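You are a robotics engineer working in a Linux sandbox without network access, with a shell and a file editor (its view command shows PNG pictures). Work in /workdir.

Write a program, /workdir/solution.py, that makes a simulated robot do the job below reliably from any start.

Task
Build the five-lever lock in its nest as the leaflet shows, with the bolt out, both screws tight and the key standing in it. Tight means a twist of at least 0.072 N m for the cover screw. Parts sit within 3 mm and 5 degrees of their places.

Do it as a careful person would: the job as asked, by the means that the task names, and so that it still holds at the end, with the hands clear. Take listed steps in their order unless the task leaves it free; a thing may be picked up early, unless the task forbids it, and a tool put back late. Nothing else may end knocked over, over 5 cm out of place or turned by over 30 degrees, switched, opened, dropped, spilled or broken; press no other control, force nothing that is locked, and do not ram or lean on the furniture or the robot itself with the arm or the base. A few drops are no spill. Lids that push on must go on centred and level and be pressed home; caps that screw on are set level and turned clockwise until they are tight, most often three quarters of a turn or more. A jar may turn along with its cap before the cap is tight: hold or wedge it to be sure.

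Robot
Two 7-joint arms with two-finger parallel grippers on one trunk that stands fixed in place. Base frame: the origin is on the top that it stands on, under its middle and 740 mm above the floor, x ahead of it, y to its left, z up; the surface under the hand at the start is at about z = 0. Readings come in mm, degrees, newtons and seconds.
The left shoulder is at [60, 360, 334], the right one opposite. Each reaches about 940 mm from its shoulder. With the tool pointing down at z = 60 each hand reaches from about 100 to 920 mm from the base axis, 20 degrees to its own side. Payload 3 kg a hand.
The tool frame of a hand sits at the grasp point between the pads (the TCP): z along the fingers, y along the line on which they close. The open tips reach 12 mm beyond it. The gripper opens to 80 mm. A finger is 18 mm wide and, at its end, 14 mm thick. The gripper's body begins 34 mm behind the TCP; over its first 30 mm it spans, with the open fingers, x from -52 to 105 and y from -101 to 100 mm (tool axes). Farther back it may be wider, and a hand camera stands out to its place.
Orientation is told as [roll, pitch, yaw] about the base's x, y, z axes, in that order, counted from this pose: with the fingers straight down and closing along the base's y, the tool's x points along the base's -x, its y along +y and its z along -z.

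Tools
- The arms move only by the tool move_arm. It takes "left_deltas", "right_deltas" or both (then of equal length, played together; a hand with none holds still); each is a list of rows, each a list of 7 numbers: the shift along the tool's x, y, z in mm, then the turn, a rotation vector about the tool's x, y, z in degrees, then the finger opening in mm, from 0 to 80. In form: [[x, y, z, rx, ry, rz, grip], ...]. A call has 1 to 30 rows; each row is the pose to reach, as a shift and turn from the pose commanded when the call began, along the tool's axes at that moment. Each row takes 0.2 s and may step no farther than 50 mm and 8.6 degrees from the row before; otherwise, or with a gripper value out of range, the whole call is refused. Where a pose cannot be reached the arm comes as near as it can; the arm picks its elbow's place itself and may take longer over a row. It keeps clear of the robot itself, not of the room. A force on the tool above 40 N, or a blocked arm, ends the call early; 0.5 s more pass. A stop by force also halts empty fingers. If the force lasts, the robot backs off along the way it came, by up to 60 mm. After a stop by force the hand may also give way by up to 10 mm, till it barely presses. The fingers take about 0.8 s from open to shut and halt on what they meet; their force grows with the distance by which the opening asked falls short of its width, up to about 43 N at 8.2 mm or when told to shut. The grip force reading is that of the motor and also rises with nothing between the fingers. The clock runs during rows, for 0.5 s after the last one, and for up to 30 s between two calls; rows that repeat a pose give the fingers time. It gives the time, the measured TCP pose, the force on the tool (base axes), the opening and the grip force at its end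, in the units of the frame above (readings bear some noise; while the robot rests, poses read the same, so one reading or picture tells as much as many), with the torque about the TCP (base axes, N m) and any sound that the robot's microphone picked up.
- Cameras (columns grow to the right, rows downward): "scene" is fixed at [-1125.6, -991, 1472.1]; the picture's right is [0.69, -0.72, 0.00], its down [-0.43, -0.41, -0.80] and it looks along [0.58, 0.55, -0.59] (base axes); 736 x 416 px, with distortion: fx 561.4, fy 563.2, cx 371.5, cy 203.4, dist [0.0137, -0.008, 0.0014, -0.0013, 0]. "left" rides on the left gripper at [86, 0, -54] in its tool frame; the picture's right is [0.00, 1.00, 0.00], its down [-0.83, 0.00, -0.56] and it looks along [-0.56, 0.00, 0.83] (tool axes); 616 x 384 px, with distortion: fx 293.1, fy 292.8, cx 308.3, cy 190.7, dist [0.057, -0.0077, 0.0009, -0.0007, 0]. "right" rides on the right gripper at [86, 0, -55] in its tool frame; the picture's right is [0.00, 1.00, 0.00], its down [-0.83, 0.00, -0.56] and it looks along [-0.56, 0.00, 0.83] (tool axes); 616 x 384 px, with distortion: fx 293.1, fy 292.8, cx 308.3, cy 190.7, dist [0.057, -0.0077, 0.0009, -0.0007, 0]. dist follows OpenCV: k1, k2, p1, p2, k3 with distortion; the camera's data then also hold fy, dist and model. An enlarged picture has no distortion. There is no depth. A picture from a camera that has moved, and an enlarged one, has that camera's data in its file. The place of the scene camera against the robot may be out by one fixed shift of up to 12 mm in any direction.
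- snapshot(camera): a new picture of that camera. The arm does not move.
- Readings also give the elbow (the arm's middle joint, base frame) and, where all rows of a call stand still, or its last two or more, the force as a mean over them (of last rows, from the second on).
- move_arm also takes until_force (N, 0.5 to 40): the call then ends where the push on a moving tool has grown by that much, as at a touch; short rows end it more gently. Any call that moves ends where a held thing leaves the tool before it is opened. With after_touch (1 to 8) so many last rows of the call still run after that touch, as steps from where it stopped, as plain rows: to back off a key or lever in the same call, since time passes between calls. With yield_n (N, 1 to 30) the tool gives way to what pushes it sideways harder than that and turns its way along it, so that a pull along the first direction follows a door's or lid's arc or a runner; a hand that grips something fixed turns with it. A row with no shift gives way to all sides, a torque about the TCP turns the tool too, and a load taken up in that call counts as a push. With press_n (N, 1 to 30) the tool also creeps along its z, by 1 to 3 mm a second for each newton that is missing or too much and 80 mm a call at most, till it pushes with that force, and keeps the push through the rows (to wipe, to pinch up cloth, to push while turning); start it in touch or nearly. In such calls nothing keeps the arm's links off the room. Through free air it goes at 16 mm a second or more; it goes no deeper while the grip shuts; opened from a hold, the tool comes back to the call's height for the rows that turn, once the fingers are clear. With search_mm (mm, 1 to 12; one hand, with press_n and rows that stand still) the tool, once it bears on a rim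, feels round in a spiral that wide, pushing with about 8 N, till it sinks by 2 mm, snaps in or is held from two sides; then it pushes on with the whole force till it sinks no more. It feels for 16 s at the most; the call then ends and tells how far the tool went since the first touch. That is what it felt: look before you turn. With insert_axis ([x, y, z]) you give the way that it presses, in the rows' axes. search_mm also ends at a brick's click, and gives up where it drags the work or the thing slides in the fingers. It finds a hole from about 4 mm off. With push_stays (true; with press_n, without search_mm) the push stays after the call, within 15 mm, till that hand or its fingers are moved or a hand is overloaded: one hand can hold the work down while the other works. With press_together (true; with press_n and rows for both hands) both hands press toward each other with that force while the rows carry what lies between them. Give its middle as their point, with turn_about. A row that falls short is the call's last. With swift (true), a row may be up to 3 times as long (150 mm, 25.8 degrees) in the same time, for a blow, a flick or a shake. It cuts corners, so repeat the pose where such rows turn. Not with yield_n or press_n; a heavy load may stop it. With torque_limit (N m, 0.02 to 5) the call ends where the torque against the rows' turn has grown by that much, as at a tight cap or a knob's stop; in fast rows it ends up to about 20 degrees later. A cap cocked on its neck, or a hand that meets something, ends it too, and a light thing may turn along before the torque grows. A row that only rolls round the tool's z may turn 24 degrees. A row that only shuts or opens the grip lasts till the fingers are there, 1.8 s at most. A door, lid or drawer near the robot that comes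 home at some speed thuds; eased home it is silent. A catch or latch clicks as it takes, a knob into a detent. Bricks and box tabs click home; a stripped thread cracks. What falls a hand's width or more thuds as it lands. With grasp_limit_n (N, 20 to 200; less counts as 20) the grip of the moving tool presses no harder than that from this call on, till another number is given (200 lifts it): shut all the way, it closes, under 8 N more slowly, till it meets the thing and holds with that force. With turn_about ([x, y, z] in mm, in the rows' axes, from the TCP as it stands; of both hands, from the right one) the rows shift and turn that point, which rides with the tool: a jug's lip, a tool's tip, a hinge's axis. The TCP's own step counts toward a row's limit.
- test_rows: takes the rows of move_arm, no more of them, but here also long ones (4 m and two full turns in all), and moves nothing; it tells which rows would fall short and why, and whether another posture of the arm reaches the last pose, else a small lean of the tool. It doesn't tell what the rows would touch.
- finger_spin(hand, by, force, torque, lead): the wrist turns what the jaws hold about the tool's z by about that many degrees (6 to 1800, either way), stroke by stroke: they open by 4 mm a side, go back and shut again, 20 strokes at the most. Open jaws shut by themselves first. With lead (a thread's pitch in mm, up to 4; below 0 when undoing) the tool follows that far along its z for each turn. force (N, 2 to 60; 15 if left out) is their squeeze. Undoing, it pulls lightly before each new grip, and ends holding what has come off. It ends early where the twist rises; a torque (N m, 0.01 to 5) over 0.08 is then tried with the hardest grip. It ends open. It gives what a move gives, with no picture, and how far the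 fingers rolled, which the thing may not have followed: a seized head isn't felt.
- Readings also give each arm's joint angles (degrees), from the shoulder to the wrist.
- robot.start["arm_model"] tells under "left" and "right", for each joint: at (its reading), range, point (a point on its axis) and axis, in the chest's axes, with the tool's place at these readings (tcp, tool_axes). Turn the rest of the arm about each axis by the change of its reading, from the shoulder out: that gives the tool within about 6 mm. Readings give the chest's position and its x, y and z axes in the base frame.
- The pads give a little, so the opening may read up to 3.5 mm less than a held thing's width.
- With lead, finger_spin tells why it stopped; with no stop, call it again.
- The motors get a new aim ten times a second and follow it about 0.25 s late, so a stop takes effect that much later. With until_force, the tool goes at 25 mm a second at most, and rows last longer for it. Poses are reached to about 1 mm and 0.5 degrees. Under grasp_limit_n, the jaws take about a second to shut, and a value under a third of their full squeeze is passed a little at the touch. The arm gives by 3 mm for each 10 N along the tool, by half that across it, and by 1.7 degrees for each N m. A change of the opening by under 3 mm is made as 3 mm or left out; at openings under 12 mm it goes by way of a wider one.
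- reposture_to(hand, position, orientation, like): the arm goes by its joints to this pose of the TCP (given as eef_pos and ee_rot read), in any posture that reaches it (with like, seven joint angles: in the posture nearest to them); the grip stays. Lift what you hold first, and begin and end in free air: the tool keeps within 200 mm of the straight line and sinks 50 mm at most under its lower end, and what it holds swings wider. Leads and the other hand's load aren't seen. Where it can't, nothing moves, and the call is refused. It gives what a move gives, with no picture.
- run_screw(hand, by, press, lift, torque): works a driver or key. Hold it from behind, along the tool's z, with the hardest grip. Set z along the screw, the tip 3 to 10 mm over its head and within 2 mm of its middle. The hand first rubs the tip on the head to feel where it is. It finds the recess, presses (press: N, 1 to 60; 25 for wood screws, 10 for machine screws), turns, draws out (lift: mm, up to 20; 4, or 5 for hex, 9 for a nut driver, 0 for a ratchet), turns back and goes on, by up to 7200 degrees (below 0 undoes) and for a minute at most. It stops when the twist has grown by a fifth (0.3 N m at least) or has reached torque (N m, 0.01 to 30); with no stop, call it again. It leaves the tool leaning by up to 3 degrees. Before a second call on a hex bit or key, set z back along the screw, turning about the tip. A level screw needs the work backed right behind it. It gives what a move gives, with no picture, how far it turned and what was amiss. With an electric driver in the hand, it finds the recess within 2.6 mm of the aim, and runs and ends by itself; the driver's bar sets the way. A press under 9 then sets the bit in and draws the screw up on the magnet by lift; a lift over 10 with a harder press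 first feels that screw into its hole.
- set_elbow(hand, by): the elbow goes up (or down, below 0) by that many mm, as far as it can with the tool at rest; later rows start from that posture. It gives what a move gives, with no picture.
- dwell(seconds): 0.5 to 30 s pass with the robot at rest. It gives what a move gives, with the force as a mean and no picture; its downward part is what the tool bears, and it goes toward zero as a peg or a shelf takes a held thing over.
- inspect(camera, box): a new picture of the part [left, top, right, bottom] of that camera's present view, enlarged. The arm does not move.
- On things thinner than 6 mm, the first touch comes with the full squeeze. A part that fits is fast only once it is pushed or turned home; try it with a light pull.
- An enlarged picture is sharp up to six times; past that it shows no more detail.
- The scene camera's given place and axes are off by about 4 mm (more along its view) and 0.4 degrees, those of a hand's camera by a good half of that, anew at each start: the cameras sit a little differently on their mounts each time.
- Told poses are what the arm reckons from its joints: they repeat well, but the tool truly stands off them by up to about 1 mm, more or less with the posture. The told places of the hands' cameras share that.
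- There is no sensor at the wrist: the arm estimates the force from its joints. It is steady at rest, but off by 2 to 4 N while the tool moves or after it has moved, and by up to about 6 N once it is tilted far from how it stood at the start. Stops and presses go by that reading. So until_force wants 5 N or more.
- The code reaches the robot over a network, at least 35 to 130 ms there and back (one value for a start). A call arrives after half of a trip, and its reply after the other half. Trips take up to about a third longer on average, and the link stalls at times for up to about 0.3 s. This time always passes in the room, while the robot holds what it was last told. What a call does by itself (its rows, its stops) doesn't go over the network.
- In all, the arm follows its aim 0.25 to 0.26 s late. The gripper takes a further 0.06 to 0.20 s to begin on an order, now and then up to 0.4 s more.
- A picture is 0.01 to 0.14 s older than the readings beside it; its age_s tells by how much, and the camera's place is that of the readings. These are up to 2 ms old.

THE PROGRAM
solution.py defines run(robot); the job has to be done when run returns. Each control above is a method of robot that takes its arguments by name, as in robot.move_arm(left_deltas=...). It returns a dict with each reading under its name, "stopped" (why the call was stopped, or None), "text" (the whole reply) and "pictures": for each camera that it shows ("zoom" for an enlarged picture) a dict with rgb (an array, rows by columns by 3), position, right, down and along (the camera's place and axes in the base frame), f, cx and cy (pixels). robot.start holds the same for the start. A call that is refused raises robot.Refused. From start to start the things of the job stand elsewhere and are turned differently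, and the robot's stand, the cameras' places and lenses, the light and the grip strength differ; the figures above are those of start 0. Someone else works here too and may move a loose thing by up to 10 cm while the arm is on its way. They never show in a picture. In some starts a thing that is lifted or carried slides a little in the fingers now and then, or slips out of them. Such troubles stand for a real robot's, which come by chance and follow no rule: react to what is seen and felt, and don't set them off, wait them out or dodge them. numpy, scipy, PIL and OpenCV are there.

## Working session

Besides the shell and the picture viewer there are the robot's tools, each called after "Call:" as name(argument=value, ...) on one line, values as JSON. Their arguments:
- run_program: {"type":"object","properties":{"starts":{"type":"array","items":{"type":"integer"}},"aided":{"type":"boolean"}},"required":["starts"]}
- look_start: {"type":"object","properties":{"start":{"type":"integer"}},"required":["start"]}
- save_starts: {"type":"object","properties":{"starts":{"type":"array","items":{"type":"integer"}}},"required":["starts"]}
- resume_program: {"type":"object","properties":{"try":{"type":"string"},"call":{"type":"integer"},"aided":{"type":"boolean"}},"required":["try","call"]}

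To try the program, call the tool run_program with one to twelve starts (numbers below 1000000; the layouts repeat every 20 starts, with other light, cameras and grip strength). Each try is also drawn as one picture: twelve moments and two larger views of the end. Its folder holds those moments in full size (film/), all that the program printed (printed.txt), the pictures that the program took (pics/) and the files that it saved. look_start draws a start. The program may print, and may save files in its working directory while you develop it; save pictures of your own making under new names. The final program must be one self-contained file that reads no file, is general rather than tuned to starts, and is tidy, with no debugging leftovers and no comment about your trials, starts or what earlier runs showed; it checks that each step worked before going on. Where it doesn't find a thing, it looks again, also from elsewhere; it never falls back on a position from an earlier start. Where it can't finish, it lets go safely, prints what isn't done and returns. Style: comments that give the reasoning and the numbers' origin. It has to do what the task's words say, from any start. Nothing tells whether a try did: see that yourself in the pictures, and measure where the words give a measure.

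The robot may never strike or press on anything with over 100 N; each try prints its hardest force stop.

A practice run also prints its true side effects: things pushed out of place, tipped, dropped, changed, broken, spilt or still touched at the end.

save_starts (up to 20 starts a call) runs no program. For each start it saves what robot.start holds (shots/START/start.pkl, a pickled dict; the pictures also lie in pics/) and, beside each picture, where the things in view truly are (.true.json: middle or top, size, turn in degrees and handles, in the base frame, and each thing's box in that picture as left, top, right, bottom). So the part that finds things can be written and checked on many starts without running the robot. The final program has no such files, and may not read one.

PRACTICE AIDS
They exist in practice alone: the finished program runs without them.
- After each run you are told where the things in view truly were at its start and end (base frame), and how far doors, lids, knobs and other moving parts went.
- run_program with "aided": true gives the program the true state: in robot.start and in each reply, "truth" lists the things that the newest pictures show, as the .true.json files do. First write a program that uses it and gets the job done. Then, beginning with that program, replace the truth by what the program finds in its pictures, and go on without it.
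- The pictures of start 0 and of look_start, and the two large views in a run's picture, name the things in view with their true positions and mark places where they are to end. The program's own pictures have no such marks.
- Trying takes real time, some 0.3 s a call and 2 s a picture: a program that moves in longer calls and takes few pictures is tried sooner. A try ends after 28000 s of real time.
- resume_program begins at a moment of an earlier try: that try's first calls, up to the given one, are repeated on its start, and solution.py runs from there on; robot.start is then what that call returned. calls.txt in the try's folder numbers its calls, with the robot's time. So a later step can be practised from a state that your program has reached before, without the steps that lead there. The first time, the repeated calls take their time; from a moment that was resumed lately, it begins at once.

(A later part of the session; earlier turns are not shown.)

View /tmp/a.png

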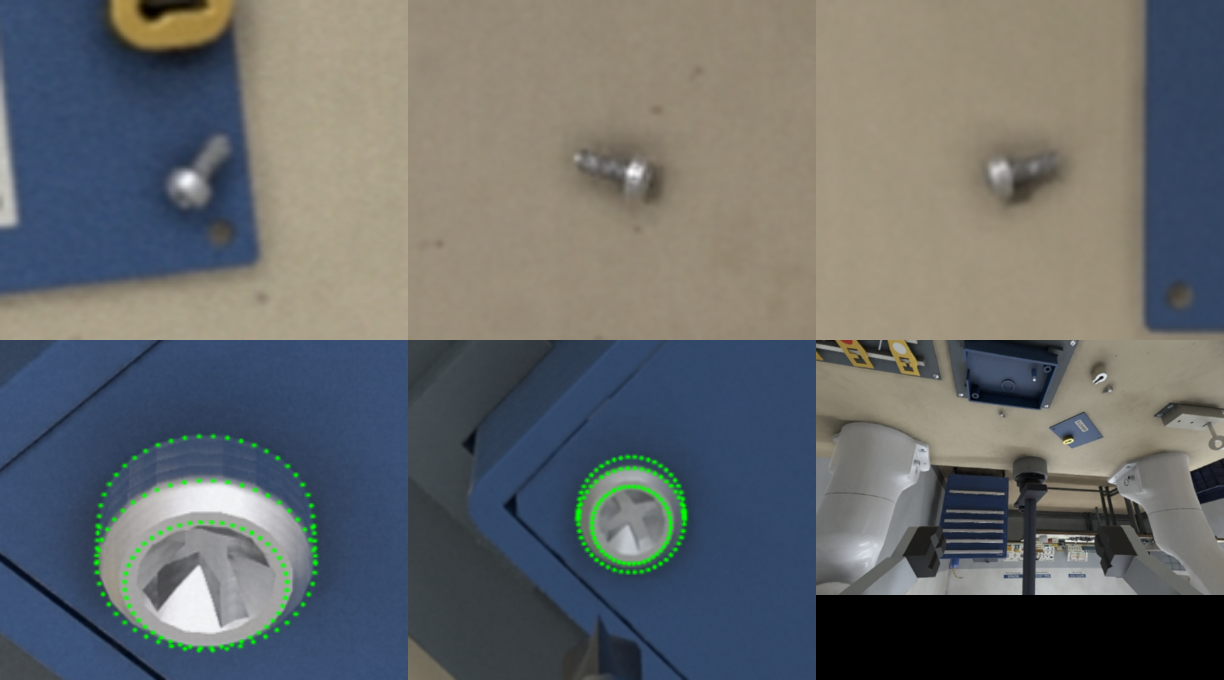

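```bash
cd /workdir; ls; ls src dev; wc -l src/* dev/*.py; cat src/10_geom.py src/20_shapes.py
```

```text
__pycache__
dev
pics
runs
shots
solution.py
src
start0
dev:
ba.py
ba2.py
ba3.py
ba_case.py
base.py
case_g.pkl
devkit.py
e1.py
e10.py
e11.py
e12.py
e13.py
e2.py
e3.py
e4.py
e5.py
e6.py
e7.py
e8.py
e9.py
fitp.py
hand_over.py
heads.py
lib.py
mk.sh
mont.py
rect.py
state
t1.py
t2.py
t3.py
t4.py
t5.py
t6.py
vis.py
xlib.py

src:
10_geom.py
20_shapes.py
30_vision.py
50_hand.py
   80 src/10_geom.py
  221 src/20_shapes.py
  178 src/30_vision.py
   95 src/50_hand.py
   62 dev/ba.py
   60 dev/ba2.py
   47 dev/ba3.py
   31 dev/ba_case.py
   78 dev/base.py
   33 dev/devkit.py
   25 dev/e1.py
   35 dev/e10.py
   35 dev/e11.py
   62 dev/e12.py
   14 dev/e13.py
   42 dev/e2.py
   14 dev/e3.py
   24 dev/e4.py
   29 dev/e5.py
    9 dev/e6.py
   38 dev/e7.py
   14 dev/e8.py
   15 dev/e9.py
   32 dev/fitp.py
   51 dev/hand_over.py
    6 dev/heads.py
   29 dev/lib.py
   14 dev/mont.py
   26 dev/rect.py
   22 dev/t1.py
   13 dev/t2.py
    4 dev/t3.py
   19 dev/t4.py
   12 dev/t5.py
   44 dev/t6.py
  126 dev/vis.py
   31 dev/xlib.py
 1670 total
import copy
import functools
import math

import cv2
import numpy as np
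from scipy.ndimage import gaussian_filter1d
from scipy.spatial.transform import Rotation


# ----------------------------------------------------------------------------------------------
# Poses: 4 x 4 matrices in mm; angles in degrees
# ----------------------------------------------------------------------------------------------

def frame(place=(0, 0, 0), axes=None):
    T = np.eye(4)
    T[:3, 3] = place
    if axes is not None:
        T[:3, :3] = axes
    return T


def shift(x=0.0, y=0.0, z=0.0):
    return frame((x, y, z))


def turn(rx=0.0, ry=0.0, rz=0.0):
    return frame(axes=Rotation.from_rotvec([rx, ry, rz], degrees=True).as_matrix())


def inv(T):
    return frame(-T[:3, :3].T @ T[:3, 3], T[:3, :3].T)


def apply(T, points):
    return np.asarray(points, float) @ T[:3, :3].T + T[:3, 3]


def to_six(T):
    return np.r_[T[:3, 3], Rotation.from_matrix(T[:3, :3]).as_rotvec(degrees=True)]


def from_six(v):
    return shift(*v[:3]) @ turn(*v[3:])


def apart(A, B):
    """Distance (mm) and angle (degrees) between two poses."""
    v = to_six(inv(A) @ B)
    return np.linalg.norm(v[:3]), np.linalg.norm(v[3:])


def between(A, B, share):
    return A @ from_six(share * to_six(inv(A) @ B))


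def raised(T, dz):
    return shift(z=dz) @ T


def heading(T):
    return math.degrees(math.atan2(T[1, 0], T[0, 0]))


def lean(T):
    """Angle between a frame's z and the vertical."""
    return math.degrees(math.acos(np.clip(T[2, 2], -1, 1)))


def level(T):
    return frame(T[:3, 3]) @ turn(rz=heading(T))


DOWN = turn(ry=180)  # the tool with its fingers straight down, closing along y


def tool_pose(place, roll=0.0, pitch=0.0, yaw=0.0):
    return frame(place) @ turn(rz=yaw) @ turn(ry=pitch) @ turn(rx=roll) @ DOWN


# ----------------------------------------------------------------------------------------------
# Edge models.  All sizes were measured in enlarged hand-camera pictures, to about 0.1 mm.
# ----------------------------------------------------------------------------------------------

def arc(cx, cy, r, start=0, end=360, n=24):
    a = np.radians(np.linspace(start, end, n + 1))
    if end - start == 360:
        a = a[:-1]
    return list(zip(cx + r * np.cos(a), cy + r * np.sin(a)))


def box(x0, x1, y0, y1, r=0.0, n=1):
    if not r:
        return [(x1, y1), (x0, y1), (x0, y0), (x1, y0)]
    return (arc(x1 - r, y1 - r, r, 0, 90, n) + arc(x0 + r, y1 - r, r, 90, 180, n)
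            + arc(x0 + r, y0 + r, r, 180, 270, n) + arc(x1 - r, y0 + r, r, 270, 360, n))


def keyhole(cx, cy, r, half, length):
    """A circle with a slot toward -y; the outline starts and ends at the slot's far end."""
    a = math.degrees(math.asin(half / r))
    return [(cx + half, cy - length)] + arc(cx, cy, r, a - 90, 270 - a, 14) + [(cx - half, cy - length)]


class Solid:
    """An outline with holes, drawn out from z0 to z1 of its own frame.  It hides what is behind it."""

    def __init__(self, outline, holes, z0, z1, pose):
        self.back = inv(pose)
        self.lo = np.r_[np.min(outline, 0) - 1, z0]
        self.hi = np.r_[np.max(outline, 0) + 1, z1]
        mask = np.zeros(np.ceil((self.hi - self.lo)[1::-1] * 10).astype(int) + 2, np.uint8)
        for points, value in [(outline, 1)] + [(hole, 0) for hole in holes]:
            cv2.fillPoly(mask, [np.round((np.array(points) - self.lo[:2]) * 10).astype(np.int32)], value)
        self.depth = cv2.distanceTransform(mask, cv2.DIST_L2, 3) / 10 - 0.1  # mm inside the outline

    def hides(self, points, eye, inset):
        """Whether the sight line from each point to the eye runs deeper than inset through this."""
        P = apply(self.back, points)
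        ray = apply(self.back, eye) - P
        length = np.linalg.norm(ray, axis=1)
        ray /= length[:, None]
        ray[np.abs(ray) < 1e-6] = 1e-6
        ta, tb = (self.lo + [0, 0, inset] - P) / ray, (self.hi - [0, 0, inset] - P) / ray
        t0 = np.maximum(np.minimum(ta, tb).max(1), 0.3)
        t1 = np.minimum(np.maximum(ta, tb).min(1), length)
        hidden = t1 > t0
        t = t0[hidden, None] + (t1 - t0)[hidden, None] * np.linspace(0, 1, 40)
        cell = np.round((P[hidden, None, :2] + t[..., None] * ray[hidden, None, :2] - self.lo[:2]) * 10).astype(int)
        hidden[hidden] = (self.depth[cell[..., 1], cell[..., 0]] > inset).any(1)
        return hidden


class Shape:
    """Points along the edges of a thing, about step mm apart, and the solids that it is made of."""

    def __init__(self, step):
        self.step = step
        self.points, self.along = np.zeros((0, 3)), np.zeros((0, 3))
        self.faces = np.zeros((0, 2, 3))  # set on round surfaces, which show an edge only in outline
        self.solids = []
        self.pose = np.eye(4)  # frame in which the next pieces are given

    def line(self, a, b, faces=((0, 0, 0), (0, 0, 0))):
        a, b = apply(self.pose, [a, b])
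        length = np.linalg.norm(b - a)
        if length > 0.05:
            n = max(1, round(length / self.step))
            self.points = np.r_[self.points, a + (np.arange(n)[:, None] + 0.5) / n * (b - a)]
            self.along = np.r_[self.along, [(b - a) / length] * n]
            self.faces = np.r_[self.faces, [np.array(faces) @ self.pose[:3, :3].T] * n]

    def loop(self, outline, z, closed=True):
        for a, b in zip(outline, outline[1:] + outline[:1] * closed):
            self.line((*a, z), (*b, z))

    def solid(self, outline, z0, z1, holes=()):
        self.solids.append(Solid(outline, holes, z0, z1, self.pose))

    def prism(self, outline, z0, z1, holes=(), foot=True):
        self.solid(outline, z0, z1, holes)
        for points in (outline, *holes):
            self.loop(points, z1)
            if foot:
                self.loop(points, z0)
            side = np.roll(points, -1, 0) - np.array(points)
            normals = np.c_[side[:, 1], -side[:, 0], 0 * side[:, 0]] / np.linalg.norm(side, axis=1)[:, None]
            for p, before, after in zip(points, np.roll(normals, 1, 0), normals):
                smooth = before @ after > 0.6
                self.line((*p, z0), (*p, z1), (before * smooth, after * smooth))

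    def lathe(self, profile, rings, n=24):
        """A turned body from (radius, z) pairs; rings lists the pairs that show as circles."""
        for (r0, z0), (r1, z1) in zip(profile, profile[1:]):
            self.solid(arc(0, 0, min(r0, r1)), z0, z1)
            for a in np.arange(n) * 2 * np.pi / n:
                faces = [((z1 - z0) * np.cos(b), (z1 - z0) * np.sin(b), r0 - r1) for b in (a - np.pi / n, a + np.pi / n)]
                self.line((r0 * np.cos(a), r0 * np.sin(a), z0), (r1 * np.cos(a), r1 * np.sin(a), z1), faces)
        for i in rings:
            self.loop(arc(0, 0, profile[i][0], n=n), profile[i][1])

    def hides(self, points, eye, inset):
        hidden = np.zeros(len(points), bool)
        for solid in self.solids:
            hidden |= solid.hides(points, eye, inset)
        return hidden


# The case's frame: origin on the bench under its middle, x from the bolt's opening toward the
# pivot, y away from the keyhole.
FLOOR, RIM, BOSS_TOP = 11.0, 32.4, 30.0
PIVOT = (34.0, 12.0)
KEYHOLE = (1.0, -19.0)
BOSSES = ((47.0, 31.0), (-47.0, -31.0))


def case_shape(inside):
    s = Shape(1.5)
    outer = box(-58, 58, -42, 42, 3, 3)
    inner = [(-58, 25.6), (-55, 25.6), (-55, 39), (55, 39), (55, -39), (-55, -39), (-55, -1.6), (-58, -1.6)]
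    s.prism(outer[:8] + inner + outer[8:], FLOOR, RIM, foot=False)
    if inside:
        s.loop(inner, FLOOR, closed=False)
        for x, y in BOSSES:
            s.prism(arc(x, y, 5), FLOOR, BOSS_TOP - 0.5, foot=False)
            s.loop(arc(x, y, 2.35), BOSS_TOP - 0.5)
        s.prism(arc(*PIVOT, 3.5), FLOOR, 26.5, foot=False)
        s.loop(arc(*PIVOT, 1.65), 29.75)
        s.prism(keyhole(*KEYHOLE, 10.65, 7.95, 11) + keyhole(*KEYHOLE, 8.05, 5.1, 11)[::-1], FLOOR, 13.9, foot=False)
    return s


def bolt_shape():
    s = Shape(1.0)
    s.prism(box(-57, -21.7, -13, 13, 0.8), 0, 18)
    s.prism(box(-21.7, 56.9, -11, 11), 0, 2.9, [arc(49.3, 0, 4.1, -90, 90, 4) + arc(36.4, 0, 4.1, 90, 270, 4)])
    s.prism(box(2.2, 6.2, -2, 2), 2.9, 15.2)  # the stump
    s.loop(box(3.2, 5.2, -1, 1), 17.9)
    return s


def lever_shape(belly, gate):
    """Origin in the pivot hole.  The five differ in the belly's depth and the gate's place."""
    s = Shape(0.9)
    outline = ([(-54, 12), (-54, -12), (-40, -12), (-35.8, -12 - belly), (-27.8, -12 - belly), (-20.3, -12)]
               + arc(0, 0, 8, -72, 72, 6) + [(-20.1, 12)])
    window = [(-48.6, 5.9), (-48.6, -5.9), (-41.3, -5.9), (-41.3, gate - 2.25), (-35.6, gate - 2.25), (-35.6, -5.9),
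              (-28.4, -5.9), (-28.4, 5.9), (-35.6, 5.9), (-35.6, gate + 2.25), (-41.3, gate + 2.25), (-41.3, 5.9)]
    s.prism(outline, 0, 2, [window, arc(0, 0, 4.15, n=8)], foot=False)
    s.loop(arc(*DOT, 7), 2)
    for side in (-1, 1):  # the spring
        s.loop([(x + 0.38 * side, y + 0.5 * side) for x, y in ((1.1, 7.6), (-8.2, 16.1), (-22.6, 25.1))], 1.7, False)
    return s


def curtain_shape():
    s = Shape(0.6)
    s.prism(keyhole(0, 0, 7.5, 4.6, 11.4) + keyhole(0, 0, 3.4, 2.1, 11.4)[::-1], 0, 18.5)
    return s


def cover_shape():
    s = Shape(1.0)
    x, y = KEYHOLE
    s.prism(box(-54.55, 54.55, -38.6, 38.6, 1.5), 0, 2.4, [arc(*b, 3.0, n=8) for b in BOSSES])
    s.prism(arc(x, y, 8.4, 0, 180, 8) + arc(x, y - 8.1, 8.4, 180, 360, 8), 2.4, 14.3, [keyhole(x, y, 3.42, 2.05, 11.7)])
    s.loop(box(-40.2, 4.0, 11.95, 24.1), 2.4)  # the label
    return s


def screw_shape():
    """An M5 x 12 pan head screw; origin under the head, z from the tip toward the head."""
    s = Shape(0.5)
    s.lathe([(1.75, -12), (2.45, -10.8), (2.45, 0)], [0])
    s.lathe([(4.6, 0), (4.6, 3.0), (3.4, 4.2)], [0, 1, 2])
    return s


def key_shape():
    """Origin at the tip, z up the shaft, the bit toward -y as in the keyhole."""
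    s = Shape(0.7)
    s.lathe([(3.0, 0), (3.0, 50.5)], [0])
    s.pose = shift(z=63) @ turn(ry=90)
    s.prism(arc(0, 0, 13), -2, 2, [arc(0, 0, 6.5)])
    return s


def driver_shape():
    """Origin at the tip, z toward the handle's end."""
    s = Shape(1.5)
    s.lathe([(0.8, 0), (2.85, 4.2), (3.0, 15.8), (3.05, 100)], [2])
    s.lathe([(6, 100), (10.6, 103), (12.3, 106), (13.1, 110), (12.1, 121), (12.4, 126.3), (14.2, 136), (15.9, 148),
             (16.2, 189), (15.9, 196), (15.0, 199), (12.8, 202), (7, 205)], [5, 8])
    return s


@functools.lru_cache(maxsize=None)
def jaws_shape(gap):
    """Both fingers in the tool's frame: the pads' sharp edges, and the whole as a screen."""
    s = Shape(0.5)
    for side in (-1, 1):
        s.pose = shift(y=side * gap / 2)
        for a, b in (((8.96, 9.47, -4.7), (8.87, 9.53, 8.4)), ((8.82, 14.47, -4.8), (8.62, 14.45, 8.3)),
                     ((8.95, 8.8, -5.70), (8.75, 1.0, -5.57)), ((-8.75, 0.9, -5.58), (-8.82, 7.9, -5.74)),
                     ((6.91, 1.0, 10.97), (7.02, 8.9, 11.10))):
            s.line(np.multiply(a, (1, side, 1)), np.multiply(b, (1, side, 1)))
        s.pose = s.pose @ frame(axes=[[0, 0, 1], [1, 0, 0], [0, 1, 0]])
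        outline = [(-0.4, 12), (15, 12), (15, -5), (40, -36), (22, -36), (8, -6.2), (-0.4, -6.2)]
        s.solid([(side * y, z) for y, z in outline], -9.5, 9.5)
    return s


DOT = (-16.4, 0.0)
OPEN_CASE, CLOSED_CASE = case_shape(True), case_shape(False)
BOLT, CURTAIN, COVER, SCREW, KEY = bolt_shape(), curtain_shape(), cover_shape(), screw_shape(), key_shape()
DRIVER = driver_shape()
# In the leaflet's order, steps 3 to 7, lowest first.
LEVERS = {'red': lever_shape(1.15, -2.9), 'green': lever_shape(4.7, 3.05), 'white': lever_shape(2.35, -1.45),
          'blue': lever_shape(0.0, 1.55), 'black': lever_shape(3.55, 0.05)}
```

```bash
cd /workdir; cat src/30_vision.py src/50_hand.py
```

```text
# ----------------------------------------------------------------------------------------------
# Seeing: fit an edge model to pictures
# ----------------------------------------------------------------------------------------------

def told_camera(picture):
    axes = np.array([picture['right'], picture['down'], picture['along']], float).T
    return frame(picture['position'], Rotation.from_matrix(axes).as_matrix())


class View:
    """An undistorted picture with the pose of its camera (eye) and the things that block its sight."""

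    def __init__(self, picture, eye, screens=()):
        self.rgb = picture['rgb']
        self.image = cv2.GaussianBlur(self.rgb.astype(np.float32), (0, 0), 0.6)
        self.eye, self.screens = eye, list(screens)
        self.focal, self.centre = picture['f'], np.array([picture['cx'], picture['cy']], float)
        self.size = np.array(self.rgb.shape[1::-1])

    def project(self, points):
        Q = apply(inv(self.eye), points)
        return self.centre + self.focal * Q[..., :2] / np.maximum(Q[..., 2:], 1)

    def inside(self, pixels, margin=3):
        return (pixels > margin).all(-1) & (pixels < self.size - 1 - margin).all(-1)

    def colours(self, pixels):
        pixels = pixels.astype(np.float32)
        return cv2.remap(self.image, pixels[..., 0], pixels[..., 1], cv2.INTER_LINEAR, borderMode=cv2.BORDER_REPLICATE)

    def scale(self, points):
        """Pixels per mm at these points."""
        return self.focal / np.linalg.norm(points - self.eye[:3, 3], axis=-1)

    def screened(self, points, screens=()):
        hidden = np.zeros(len(points), bool)
        for shape, T in [*self.screens, *screens]:
            hidden |= shape.hides(apply(inv(T), points), apply(inv(T), self.eye[:3, 3]), -0.05)
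        return hidden

    def visible(self, shape, T, screens=()):
        """Indices of the edge points that should show."""
        eye = apply(inv(T), self.eye[:3, 3])
        sight = eye - shape.points
        sight /= np.linalg.norm(sight, axis=1)[:, None]
        in_outline = np.einsum('nij,nj->ni', shape.faces, sight).prod(1) <= 0
        end_on = np.abs((shape.along * sight).sum(1)) > 0.97
        k = np.flatnonzero(in_outline & ~end_on & self.inside(self.project(apply(T, shape.points))))
        k = k[~shape.hides(shape.points[k], eye, 0.15)]
        return k[~self.screened(apply(T, shape.points[k]), screens)]

    def tangents(self, shape, T, k):
        pixels = self.project(apply(T, shape.points[k]))
        step = self.project(apply(T, shape.points[k] + 0.1 * shape.along[k])) - pixels
        return pixels, step / np.linalg.norm(step, axis=1)[:, None]

    def edges(self, shape, T, k, reach):
        """The best picture edge within reach mm across each point: its pixel, normal and a weight of 0 to 1."""
        pixels, tangent = self.tangents(shape, T, k)
        normal = np.c_[-tangent[:, 1], tangent[:, 0]]
        scale = np.median(self.scale(apply(T, shape.points[k])))
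        r = max(reach * scale, 1.5)
        s = np.arange(-int(r + 5), int(r + 5) + 1)
        across = pixels[:, None] + s[None, :, None] * normal[:, None]
        spread = 0.3 * min(shape.step * scale, 10)
        profile = np.mean([self.colours(across + a * spread * tangent[:, None]) for a in (-1, -0.5, 0, 0.5, 1)], 0)
        slope = np.linalg.norm(gaussian_filter1d(profile, 0.9, axis=1, order=1), axis=2)
        peak = (slope > np.roll(slope, 1, 1)) & (slope >= np.roll(slope, -1, 1)) & (np.abs(s) <= r)
        # Near edges count for more, and strong ones only a little more, so that highlights don't win.
        j = (peak * np.minimum(slope, 3 + 0.25 * slope) * np.exp(-(s / r) ** 2)).argmax(1)
        i = np.arange(len(k))
        a, b, c = slope[i, j - 1], slope[i, j], slope[i, (j + 1) % len(s)]
        offset = s[j] + np.clip(0.5 * (a - c) / np.minimum(a - 2 * b + c, -1e-6), -0.5, 0.5)
        grain = max(0.5, 1.5 * np.percentile(slope, 30))
        weight = peak[i, j] * np.clip((b - grain) / (2 * grain), 0, 1)
        return pixels + offset[:, None] * normal, normal, weight

    def agreement(self, shape, T, screens=()):
        """For each point that should show, how well an edge of its direction lies there (0 to 1)."""
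        k = self.visible(shape, T, screens)
        if len(k) < 5:
            return np.zeros(0)
        pixels, tangent = self.tangents(shape, T, k)
        found, normal, weight = self.edges(shape, T, k, 0.35)
        across = np.linalg.norm(self.colours((found + normal)[None]) - self.colours((found - normal)[None]), axis=2)[0]
        along = np.linalg.norm(self.colours((found + tangent)[None]) - self.colours((found - tangent)[None]), axis=2)[0]
        return weight * (across > 1.5 * along)


class Fit:
    """A pose found in pictures, with the share of the expected edges that were there."""

    def __init__(self, pose, views, shape, screens=()):
        agree = np.concatenate([view.agreement(shape, pose, screens) for view in views])
        self.pose, self.count = pose, len(agree)
        self.quality = agree.sum() / (len(agree) + 10)


def refine(views, shape, guess, spread, reaches=(2.0, 1.2, 0.8, 0.5, 0.35, 0.3), screens=(), about=None):
    """Move the guess till the shape's edges lie on those of the pictures.

    spread tells how far it is likely to be off (mm and degrees), along and about the axes of the
    frame `about`; by default those of the base, at the shape's origin.
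    """
    about = frame(guess[:3, 3]) if about is None else about
    rest = inv(about) @ guess
    prior = np.diag(1 / np.square(np.asarray(spread, float)))
    x = np.zeros(6)
    for reach in reaches:
        T = about @ from_six(x) @ rest
        nudged = [about @ from_six(x + 0.01 * e) @ rest for e in np.eye(6)]
        H, g = prior.copy(), -prior @ x
        for view in views:
            k = view.visible(shape, T, screens)
            if len(k) < 5:
                continue
            found, normal, weight = view.edges(shape, T, k, reach)
            scale = view.scale(apply(T, shape.points[k]))
            misses = [((view.project(apply(U, shape.points[k])) - found) * normal).sum(1) / scale for U in [T] + nudged]
            J = (np.array(misses[1:]) - misses[0]).T / 0.01
            # Neighbouring points share their errors, so each counts as good to 0.3 mm only.
            weight = weight / (1 + (misses[0] / (0.5 * reach)) ** 2) ** 2 / 0.3 ** 2
            H += J.T @ (weight[:, None] * J)
            g -= J.T @ (weight * misses[0])
        x += np.linalg.solve(H, g)
    return Fit(about @ from_six(x) @ rest, views, shape, screens)


def search(view, shape, guesses, radius, keep=4, screens=(), cell=0.5):
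    """Slide each guessed pose up to radius mm across the picture; return the best (score, pixel shift, guess).

    The score compares edge directions only, so it depends on neither light nor colour.
    """
    zoom = min(1.0, 1 / (cell * view.scale(guesses[0][:3, 3])))
    image = cv2.GaussianBlur(cv2.resize(view.image, None, fx=zoom, fy=zoom, interpolation=cv2.INTER_AREA), (0, 0), 0.7)
    gx, gy = cv2.Sobel(image, -1, 1, 0) / 8, cv2.Sobel(image, -1, 0, 1) / 8
    energy = (gx * gx + gy * gy).sum(2)
    field = ((gx * gx - gy * gy).sum(2) + 2j * (gx * gy).sum(2)) / (energy + 6 + 4 * np.median(energy))
    r = int(math.ceil(radius * view.scale(guesses[0][:3, 3]) * zoom))
    field = cv2.GaussianBlur(np.dstack([field.real, field.imag]).astype(np.float32), (0, 0), 0.8)
    field = np.pad(field, ((r + 1, r + 1), (r + 1, r + 1), (0, 0)))
    windows = np.lib.stride_tricks.sliding_window_view(field, (2 * r + 1, 2 * r + 1), (0, 1))
    results = []
    for T in guesses:
        k = view.visible(shape, T, screens)
        if len(k) < 12:
            continue
        k = k[::1 + len(k) // 160]
        pixels, t = view.tangents(shape, T, k)
        u, v = np.round((pixels + 0.5) * zoom + 0.5).astype(int).T
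        wanted = -np.c_[t[:, 0] ** 2 - t[:, 1] ** 2, 2 * t[:, 0] * t[:, 1]].astype(np.float32)
        score = np.tensordot(wanted, windows[v, u], 2) / (len(k) + 10)
        dv, du = np.unravel_index(score.argmax(), score.shape)
        results.append((score[dv, du], (np.array([du, dv]) - r) / zoom, T))
    return sorted(results, key=lambda result: -result[0])[:keep]


def slid(view, T, pixels, normal=(0, 0, 1)):
    """The pose T, slid in the plane with that normal till it shows shifted by so many pixels."""
    eye = view.eye[:3, 3]
    ray = view.eye[:3, :3] @ np.r_[(view.project(T[:3, 3]) + pixels - view.centre) / view.focal, 1]
    return frame(eye + ray * ((T[:3, 3] - eye) @ normal) / (ray @ normal), T[:3, :3])


ON_BENCH = (3, 3, 0.7, 0.25, 0.25, 5)  # the arm's own error leaves the bench's height and tilt a little open


def find_lying(view, shape, guesses, radius, spread=ON_BENCH, screens=(), keep=4):
    """The best fit of a thing that rests near one of the guessed poses."""
    fits = [refine([view], shape, slid(view, T, pixels), spread, screens=screens)
            for _, pixels, T in search(view, shape, guesses, radius, keep, screens)]
    return max(fits, key=lambda fit: fit.quality, default=None)


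def spun(T, angles):
    return [frame(T[:3, 3]) @ turn(rz=a) @ frame(axes=T[:3, :3]) for a in angles]


# ----------------------------------------------------------------------------------------------
# One hand: moving, gripping and looking
# ----------------------------------------------------------------------------------------------

class Trouble(Exception):
    """A step did not work."""


class Hand:
    def __init__(self, robot, side):
        self.robot, self.side = robot, side
        self.read(robot.start)
        self.aim = self.pose  # the commanded pose, which rows count from
        self.opening = 80.0
        self.told_mount = inv(self.pose) @ told_camera(robot.start['pictures'][side])
        self.mount = self.told_mount
        picture = robot.start['pictures'][side]
        self.focal, self.centre = picture['f'], np.array([picture['cx'], picture['cy']])
        self.picture_size = np.array(picture['rgb'].shape[1::-1])

    def read(self, reply):
        self.reply = reply
        self.pose = tool_pose(reply[self.side + '_eef_pos'], *reply[self.side + '_ee_rot'])
        self.gap = reply[self.side + '_finger_gap']
        self.joints = np.array(reply[self.side + '_joint angles'], float)
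        self.force = np.array(reply[self.side + '_wrist_force'], float)

    def rows(self, poses, opening):
        return [[float(v) for v in (*to_six(inv(self.aim) @ T), opening)] for T in poses]

    def play(self, poses, opening=None, **options):
        """Run rows through these poses, 20 a call so that no call turns the tool by 180 degrees."""
        if opening is not None:
            self.opening = float(np.clip(opening, 0, 80))
        for i in range(0, len(poses), 20):
            part = poses[i:i + 20]
            self.read(self.robot.move_arm(**{self.side + '_deltas': self.rows(part, self.opening)}, **options))
            self.aim = part[-1]
            off, angle = apart(self.aim, self.pose)
            if self.reply['stopped'] or off > 8 or angle > 3:
                self.aim = self.pose
                return False
        return True

    def move(self, *targets, opening=None, pace=40.0, rest=0, **options):
        """Go through the targets in straight lines, pace mm a row."""
        poses, last = [], self.aim
        for T in targets:
            distance, angle = apart(last, T)
            n = max(1, math.ceil(distance / pace), math.ceil(angle / 8))
            poses += [between(last, T, (i + 1) / n) for i in range(n)]
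            last = T
        return self.play(poses + [last] * rest, opening, **options)

    def grip(self, opening, **options):
        self.play([self.aim] * 3, opening, **options)

    def settle(self, T, within=0.3, tries=5, pace=10.0):
        """Go to T and work off what the joints' friction leaves (about 0.5 mm a move)."""
        self.move(T, pace=pace)
        for _ in range(tries):
            miss = T[:3, 3] - self.pose[:3, 3]
            if np.hypot(*miss[:2]) <= within and abs(miss[2]) <= 0.6:
                break
            self.move(shift(*(0.7 * miss)) @ self.aim)

    def look(self, points=None, margin=5.0, window=None):
        """An enlarged picture that holds these points with so many mm round them."""
        if window is None:
            Q = apply(inv(self.pose @ self.mount), points)
            depth = np.maximum(Q[:, 2:], 20)
            pixels, pad = self.centre + self.focal * Q[:, :2] / depth, self.focal * margin / depth
            window = (pixels - pad).min(0), (pixels + pad).max(0)
        lo, hi = np.clip(window[0], 0, self.picture_size), np.clip(window[1], 0, self.picture_size)
        size = self.picture_size * np.clip(((hi - lo) / self.picture_size).max(), 1 / 6, 1)
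        lo = np.clip((lo + hi - size) / 2, 0, self.picture_size - size)
        reply = self.robot.inspect(camera=self.side, box=[int(v) for v in (*lo, *(lo + size))])
        picture = reply['pictures']['zoom']
        tool = told_camera(picture) @ inv(self.told_mount)
        view = View(picture, tool @ self.mount, [(jaws_shape(self.gap), tool)])
        view.tool, view.gap = tool, self.gap
        return view

    def calibrate(self):
        """Find where the camera truly sits (up to 4 mm and 0.3 degrees off) from its view of the open pads."""
        views = [self.look([apply(self.pose, (2, side * 46, 3))], 21) for side in (-1, 1)]
        pads = copy.copy(jaws_shape(self.gap))
        pads.solids = []
        for view in views:
            view.eye, view.screens = self.told_mount, []
        pixels = np.mean([search(view, pads, [np.eye(4)], 8, cell=0.3)[0][1] for view in views], 0)
        fit = refine(views, pads, slid(views[0], np.eye(4), pixels, self.told_mount[:3, 2]),
                     (3, 3, 3, 0.25, 0.25, 0.25), (2.5, 1.5, 1.0, 0.6, 0.4, 0.3, 0.2), about=frame(self.told_mount[:3, 3]))
        self.mount = inv(fit.pose) @ self.told_mount
        return fit.quality > 0.6
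```

```bash
cd /workdir; cat dev/mk.sh dev/devkit.py dev/xlib.py dev/hand_over.py dev/lib.py dev/e13.py
```

```text
#!/bin/bash
cd /workdir; cat src/[1-5]*.py dev/devkit.py "$@" > solution.py; python3 -m py_compile solution.py

# ---- development helpers (never part of the final program)
import pickle, os, time
np.set_printoptions(precision=2, suppress=True, linewidth=170)
_n = [0]
def overlay(view, items, S=1):
    im = cv2.resize(view.rgb[..., ::-1], None, fx=S, fy=S, interpolation=cv2.INTER_CUBIC)
    for it in items:
        shape, T = it[:2]; col = it[2] if len(it) > 2 else (0, 255, 0)
        k = view.visible(shape, T, it[3] if len(it) > 3 else ())
        for u, v in view.project(apply(T, shape.points[k])):
            cv2.circle(im, (int(round(((u + .5) * S - .5) * 16)), int(round(((v + .5) * S - .5) * 16))), 11, col, -1, cv2.LINE_AA, 4)
    return im
def keep(view, name, items=()):
    _n[0] += 1
    name = '%03d_%s' % (_n[0], name)
    cv2.imwrite(name + '.jpg', overlay(view, items), [1, 92])
    pickle.dump(dict(pic=dict(png=cv2.imencode('.png', view.rgb)[1], f=view.focal, cx=view.centre[0], cy=view.centre[1]), eye=view.eye, tool=view.tool, gap=view.gap,
                     poses=[it[1] for it in items]), open(name + '.pkl', 'wb'))
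def extra(r):
    return [l for l in r['text'].split('\n') if not l.startswith(('left_', 'right_', 'chest', 'time_s'))]
def show(h, tag):
    print(tag, 't', h.reply['time_s'], 'pos', h.pose[:3, 3], 'miss', h.pose[:3, 3] - h.aim[:3, 3], 'ang %.2f' % apart(h.pose, h.aim)[1], 'F', h.force, 'gap', h.gap, h.reply[h.side + '_grasp_force'], 'q', h.joints.round().astype(int), h.reply['stopped'], extra(h.reply))
def save_state(name, **kw):
    os.makedirs('/workdir/dev/state', exist_ok=True)
    pickle.dump(kw, open('/workdir/dev/state/' + name + '.pkl', 'wb'))
def load_state(name):
    return pickle.load(open('/workdir/dev/state/' + name + '.pkl', 'rb'))
def freeze(h):
    return {k: v for k, v in h.__dict__.items() if k != 'robot'}
def thaw(robot, d):
    h = Hand.__new__(Hand); h.__dict__.update(d); h.robot = robot
    return h

PAD = np.array([(-8.8, -5.7), (-8.8, 8.4), (-6.9, 11.3), (0, 12), (6.9, 11.3), (8.8, 8.4), (8.8, -5.7)])
def grasp(x, y, floor, top, yaw, pitch=0.0):
    """Tool pose whose pads reach down to floor, with their part under top centred on (x, y)."""
    T = tool_pose((0, 0, 0), pitch=pitch)
    g = np.mgrid[-8.8:8.8:23j, -5.7:11.5:23j].reshape(2, -1).T
    P = apply(T, np.c_[g[:, 0], 0 * g[:, 0], g[:, 1]])
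    low = apply(T, np.c_[PAD[:, 0], 0 * PAD[:, 0], PAD[:, 1]])[:, 2].min()
    mid = P[P[:, 2] - low < top - floor, 0].mean()
    return shift(x, y, floor - low) @ turn(rz=yaw) @ shift(x=-mid) @ T

def over(h, T, z=140, **kw):
    a = raised(h.aim, max(0, z - h.aim[2, 3])); b = raised(T, max(0, z - T[2, 3]))
    ok = h.move(a, b, T, **kw)
    if not ok: show(h, 'OVER FAILED')
    return ok

def spot(h, shape, T, radius=10, angles=(0,), screens=(), name=None, spread=ON_BENCH, margin=None):
    view = h.look(apply(T, shape.points), radius if margin is None else margin)
    fit = find_lying(view, shape, spun(T, angles), radius, screens=screens, spread=spread)
    print(' spot', name, to_six(fit.pose), 'q %.2f n %d' % (fit.quality, fit.count))
    keep(view, name, [(shape, fit.pose)])
    return fit.pose

def in_hand(h, shape, held, name, spread=(1, 1, 1, 2, 2, 2), about=None):
    view = h.look(apply(h.pose @ held, shape.points), 5)
    fit = refine([view], shape, view.tool @ held, spread, about=view.tool if about is None else view.tool @ about)
    new = inv(view.tool) @ fit.pose
    print(' held', name, 'change (tool axes)', to_six(new @ inv(held)), 'q %.2f n %d' % (fit.quality, fit.count))
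    keep(view, name, [(shape, fit.pose)])
    return new

def head_shape():
    s = Shape(0.5); s.lathe([(4.6, 0), (4.6, 3.0), (3.4, 4.2)], [0, 1, 2]); return s
HEAD = head_shape()
def get_driver(robot, R, L):
    D = shift(577, -107, 6) @ turn(rz=90) @ turn(ry=87)
    L.move(tool_pose((350, 330, 380)))
    def side(D, s=140):
        p = apply(D, (0, 0, s)); z = D[:3, 2]
        return frame(p) @ tool_pose((0, 0, 0), pitch=-3, yaw=math.degrees(math.atan2(z[1], z[0]))) @ shift(z=-3.3)
    R.move(raised(R.aim, 60), opening=60)
    R.move(tool_pose((450, 0, 140), yaw=45))
    over(R, raised(side(D), 70), z=130)
    D = spot(R, DRIVER, D, 8, (-3, 0, 3), name='driver', spread=(3, 3, 1, .5, .5, 5))
    R.settle(raised(side(D), 25), within=0.6); R.settle(side(D), within=0.6)
    R.grip(0, grasp_limit_n=200); show(R, 'grip')
    held = inv(R.pose) @ D
    R.move(raised(R.aim, 120))
    held = in_hand(R, DRIVER, held, 'lifted', (1, 1, 1, .1, 2, 2))
    TR = tool_pose((350, 40, 240), pitch=-70, yaw=90)
    R.move(tool_pose((400, 0, 200), yaw=90), TR); R.settle(TR, within=1)
    D = R.pose @ held
    def rear(D, s=171):
        z = -D[:3, 2]; y = np.cross(z, (0, 1, 0)); y /= np.linalg.norm(y)
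        return frame(apply(D, (0, 0, s)), np.c_[np.cross(y, z), y, z]) @ shift(z=-3.3)
    L.move(rear(D) @ shift(z=-70), opening=60)
    view = L.look(apply(D, DRIVER.points), 8)
    view.screens.append((jaws_shape(R.gap), R.pose))
    f = refine([view], DRIVER, D, (2, 2, 2, 1, 1, 1), (4, 3, 2, 1.2, .8, .5), about=frame(apply(D, (0, 0, 142)))); keep(view, 'seen', [(DRIVER, f.pose)])
    print('seen', to_six(inv(D) @ f.pose), f.quality); D = f.pose
    L.settle(rear(D) @ shift(z=-45), within=0.7); L.settle(rear(D), within=0.5); show(L, 'at')
    L.grip(0, grasp_limit_n=200); show(L, 'grip')
    hl = inv(L.pose) @ D
    R.grip(60); R.move(R.aim @ shift(z=-70)); show(L, 'released')
    hl = in_hand(L, DRIVER, hl, 'axial', (1, 1, 1, 2, 2, .1)); print('tip in left', hl[:3, 3], hl[:3, 2])
    R.move(tool_pose((380, -200, 300), yaw=45), tool_pose((400, -300, 300)))
    return hl
def truth(robot, h, name):
    r = robot.snapshot(camera=h.side)
    return [t for t in r.get('truth', []) if name in str(t)]
def tip_shape():
    s = Shape(0.4); s.lathe([(0.8, 0), (2.85, 4.2), (3.0, 15.8), (3.05, 40)], [2]); return s
TIP = tip_shape()
def tip_fix(L, hl, name='tip'):
    view = L.look([apply(L.pose @ hl, (0, 0, 12))], 15)
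    T = view.tool @ hl
    s, px, _ = search(view, TIP, [T], 5, cell=0.25)[0]
    f = refine([view], TIP, slid(view, T, px, T[:3, 2]), (1, 1, .05, .1, .1, .1), (0.8, 0.5, .35, .3), about=T)
    keep(view, name, [(TIP, f.pose)])
    new = inv(view.tool) @ f.pose; print('tip fix', new[:3, 3], 'q %.2f' % f.quality)
    return new
import sys,glob,pickle,os,time,json
for f in sorted(glob.glob('/workdir/src/[123]*.py')): exec(compile(open(f).read(),f,'exec'))
def loadp(f): return pickle.load(open(f,'rb'))
def overlay(view, items, S=2):
    im=cv2.resize(view.rgb[...,::-1],None,fx=S,fy=S,interpolation=cv2.INTER_CUBIC)
    for it in items:
        shape,T=it[:2]; col=it[2] if len(it)>2 else (0,255,0)
        k=view.visible(shape,T, it[3] if len(it)>3 else ())
        for u,v in view.project(apply(T,shape.points[k])):
            cv2.circle(im,(int(round(((u+.5)*S-.5)*16)),int(round(((v+.5)*S-.5)*16))),14,col,-1,cv2.LINE_AA,4)
    return im
def stack(ims, cols, out):
    h=max(i.shape[0] for i in ims); w=max(i.shape[1] for i in ims); rows=(len(ims)+cols-1)//cols
    W=np.zeros((rows*h,cols*w,3),np.uint8)
    for k,i in enumerate(ims): W[k//cols*h:k//cols*h+i.shape[0],k%cols*w:k%cols*w+i.shape[1]]=i
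    cv2.imwrite(out,W)
np.set_printoptions(precision=2,suppress=True,linewidth=160)

def loadv(f):
    d=loadp(f); p=d['pic']
    if 'png' in p: p['rgb']=cv2.imdecode(p['png'],1)
    v=View(p,d['eye'],[(jaws_shape(d['gap']),d['tool'])]); v.tool,v.gap,v.poses=d['tool'],d['gap'],d['poses']
    return v
def truth_of(s):
    out={}
    for f in sorted(glob.glob(f'/workdir/shots/{s%20}/pics/*.true.json')):
        tr=json.load(open(f)); tr=tr if isinstance(tr,list) else tr.get('things',tr)
        for t in tr: out[(t['name'],tuple(t['centre']))]=t
    return list(out.values())

def run(robot):
    R = Hand(robot, 'right'); L = Hand(robot, 'left')
    for h, y in ((L, 300), (R, -300)):
        h.calibrate()
        h.move(raised(h.aim, 400 - h.aim[2, 3]), tool_pose((400, y, 400)))
        keep(h.look(window=((0, 0), (616, 384))), h.side + '_ahead')
    for h, y in ((R, -220), (L, 230)):
        h.move(tool_pose((380, y, 340), pitch=34))
        keep(h.look(window=((0, 0), (616, 384))), h.side + '_down')
        for u in (20, 288):
            for v in (0, 150):
                keep(h.look(window=((u, v), (u + 308, v + 192))), h.side + '_tile')
        h.move(tool_pose((400, 400 * np.sign(y), 400)))
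```

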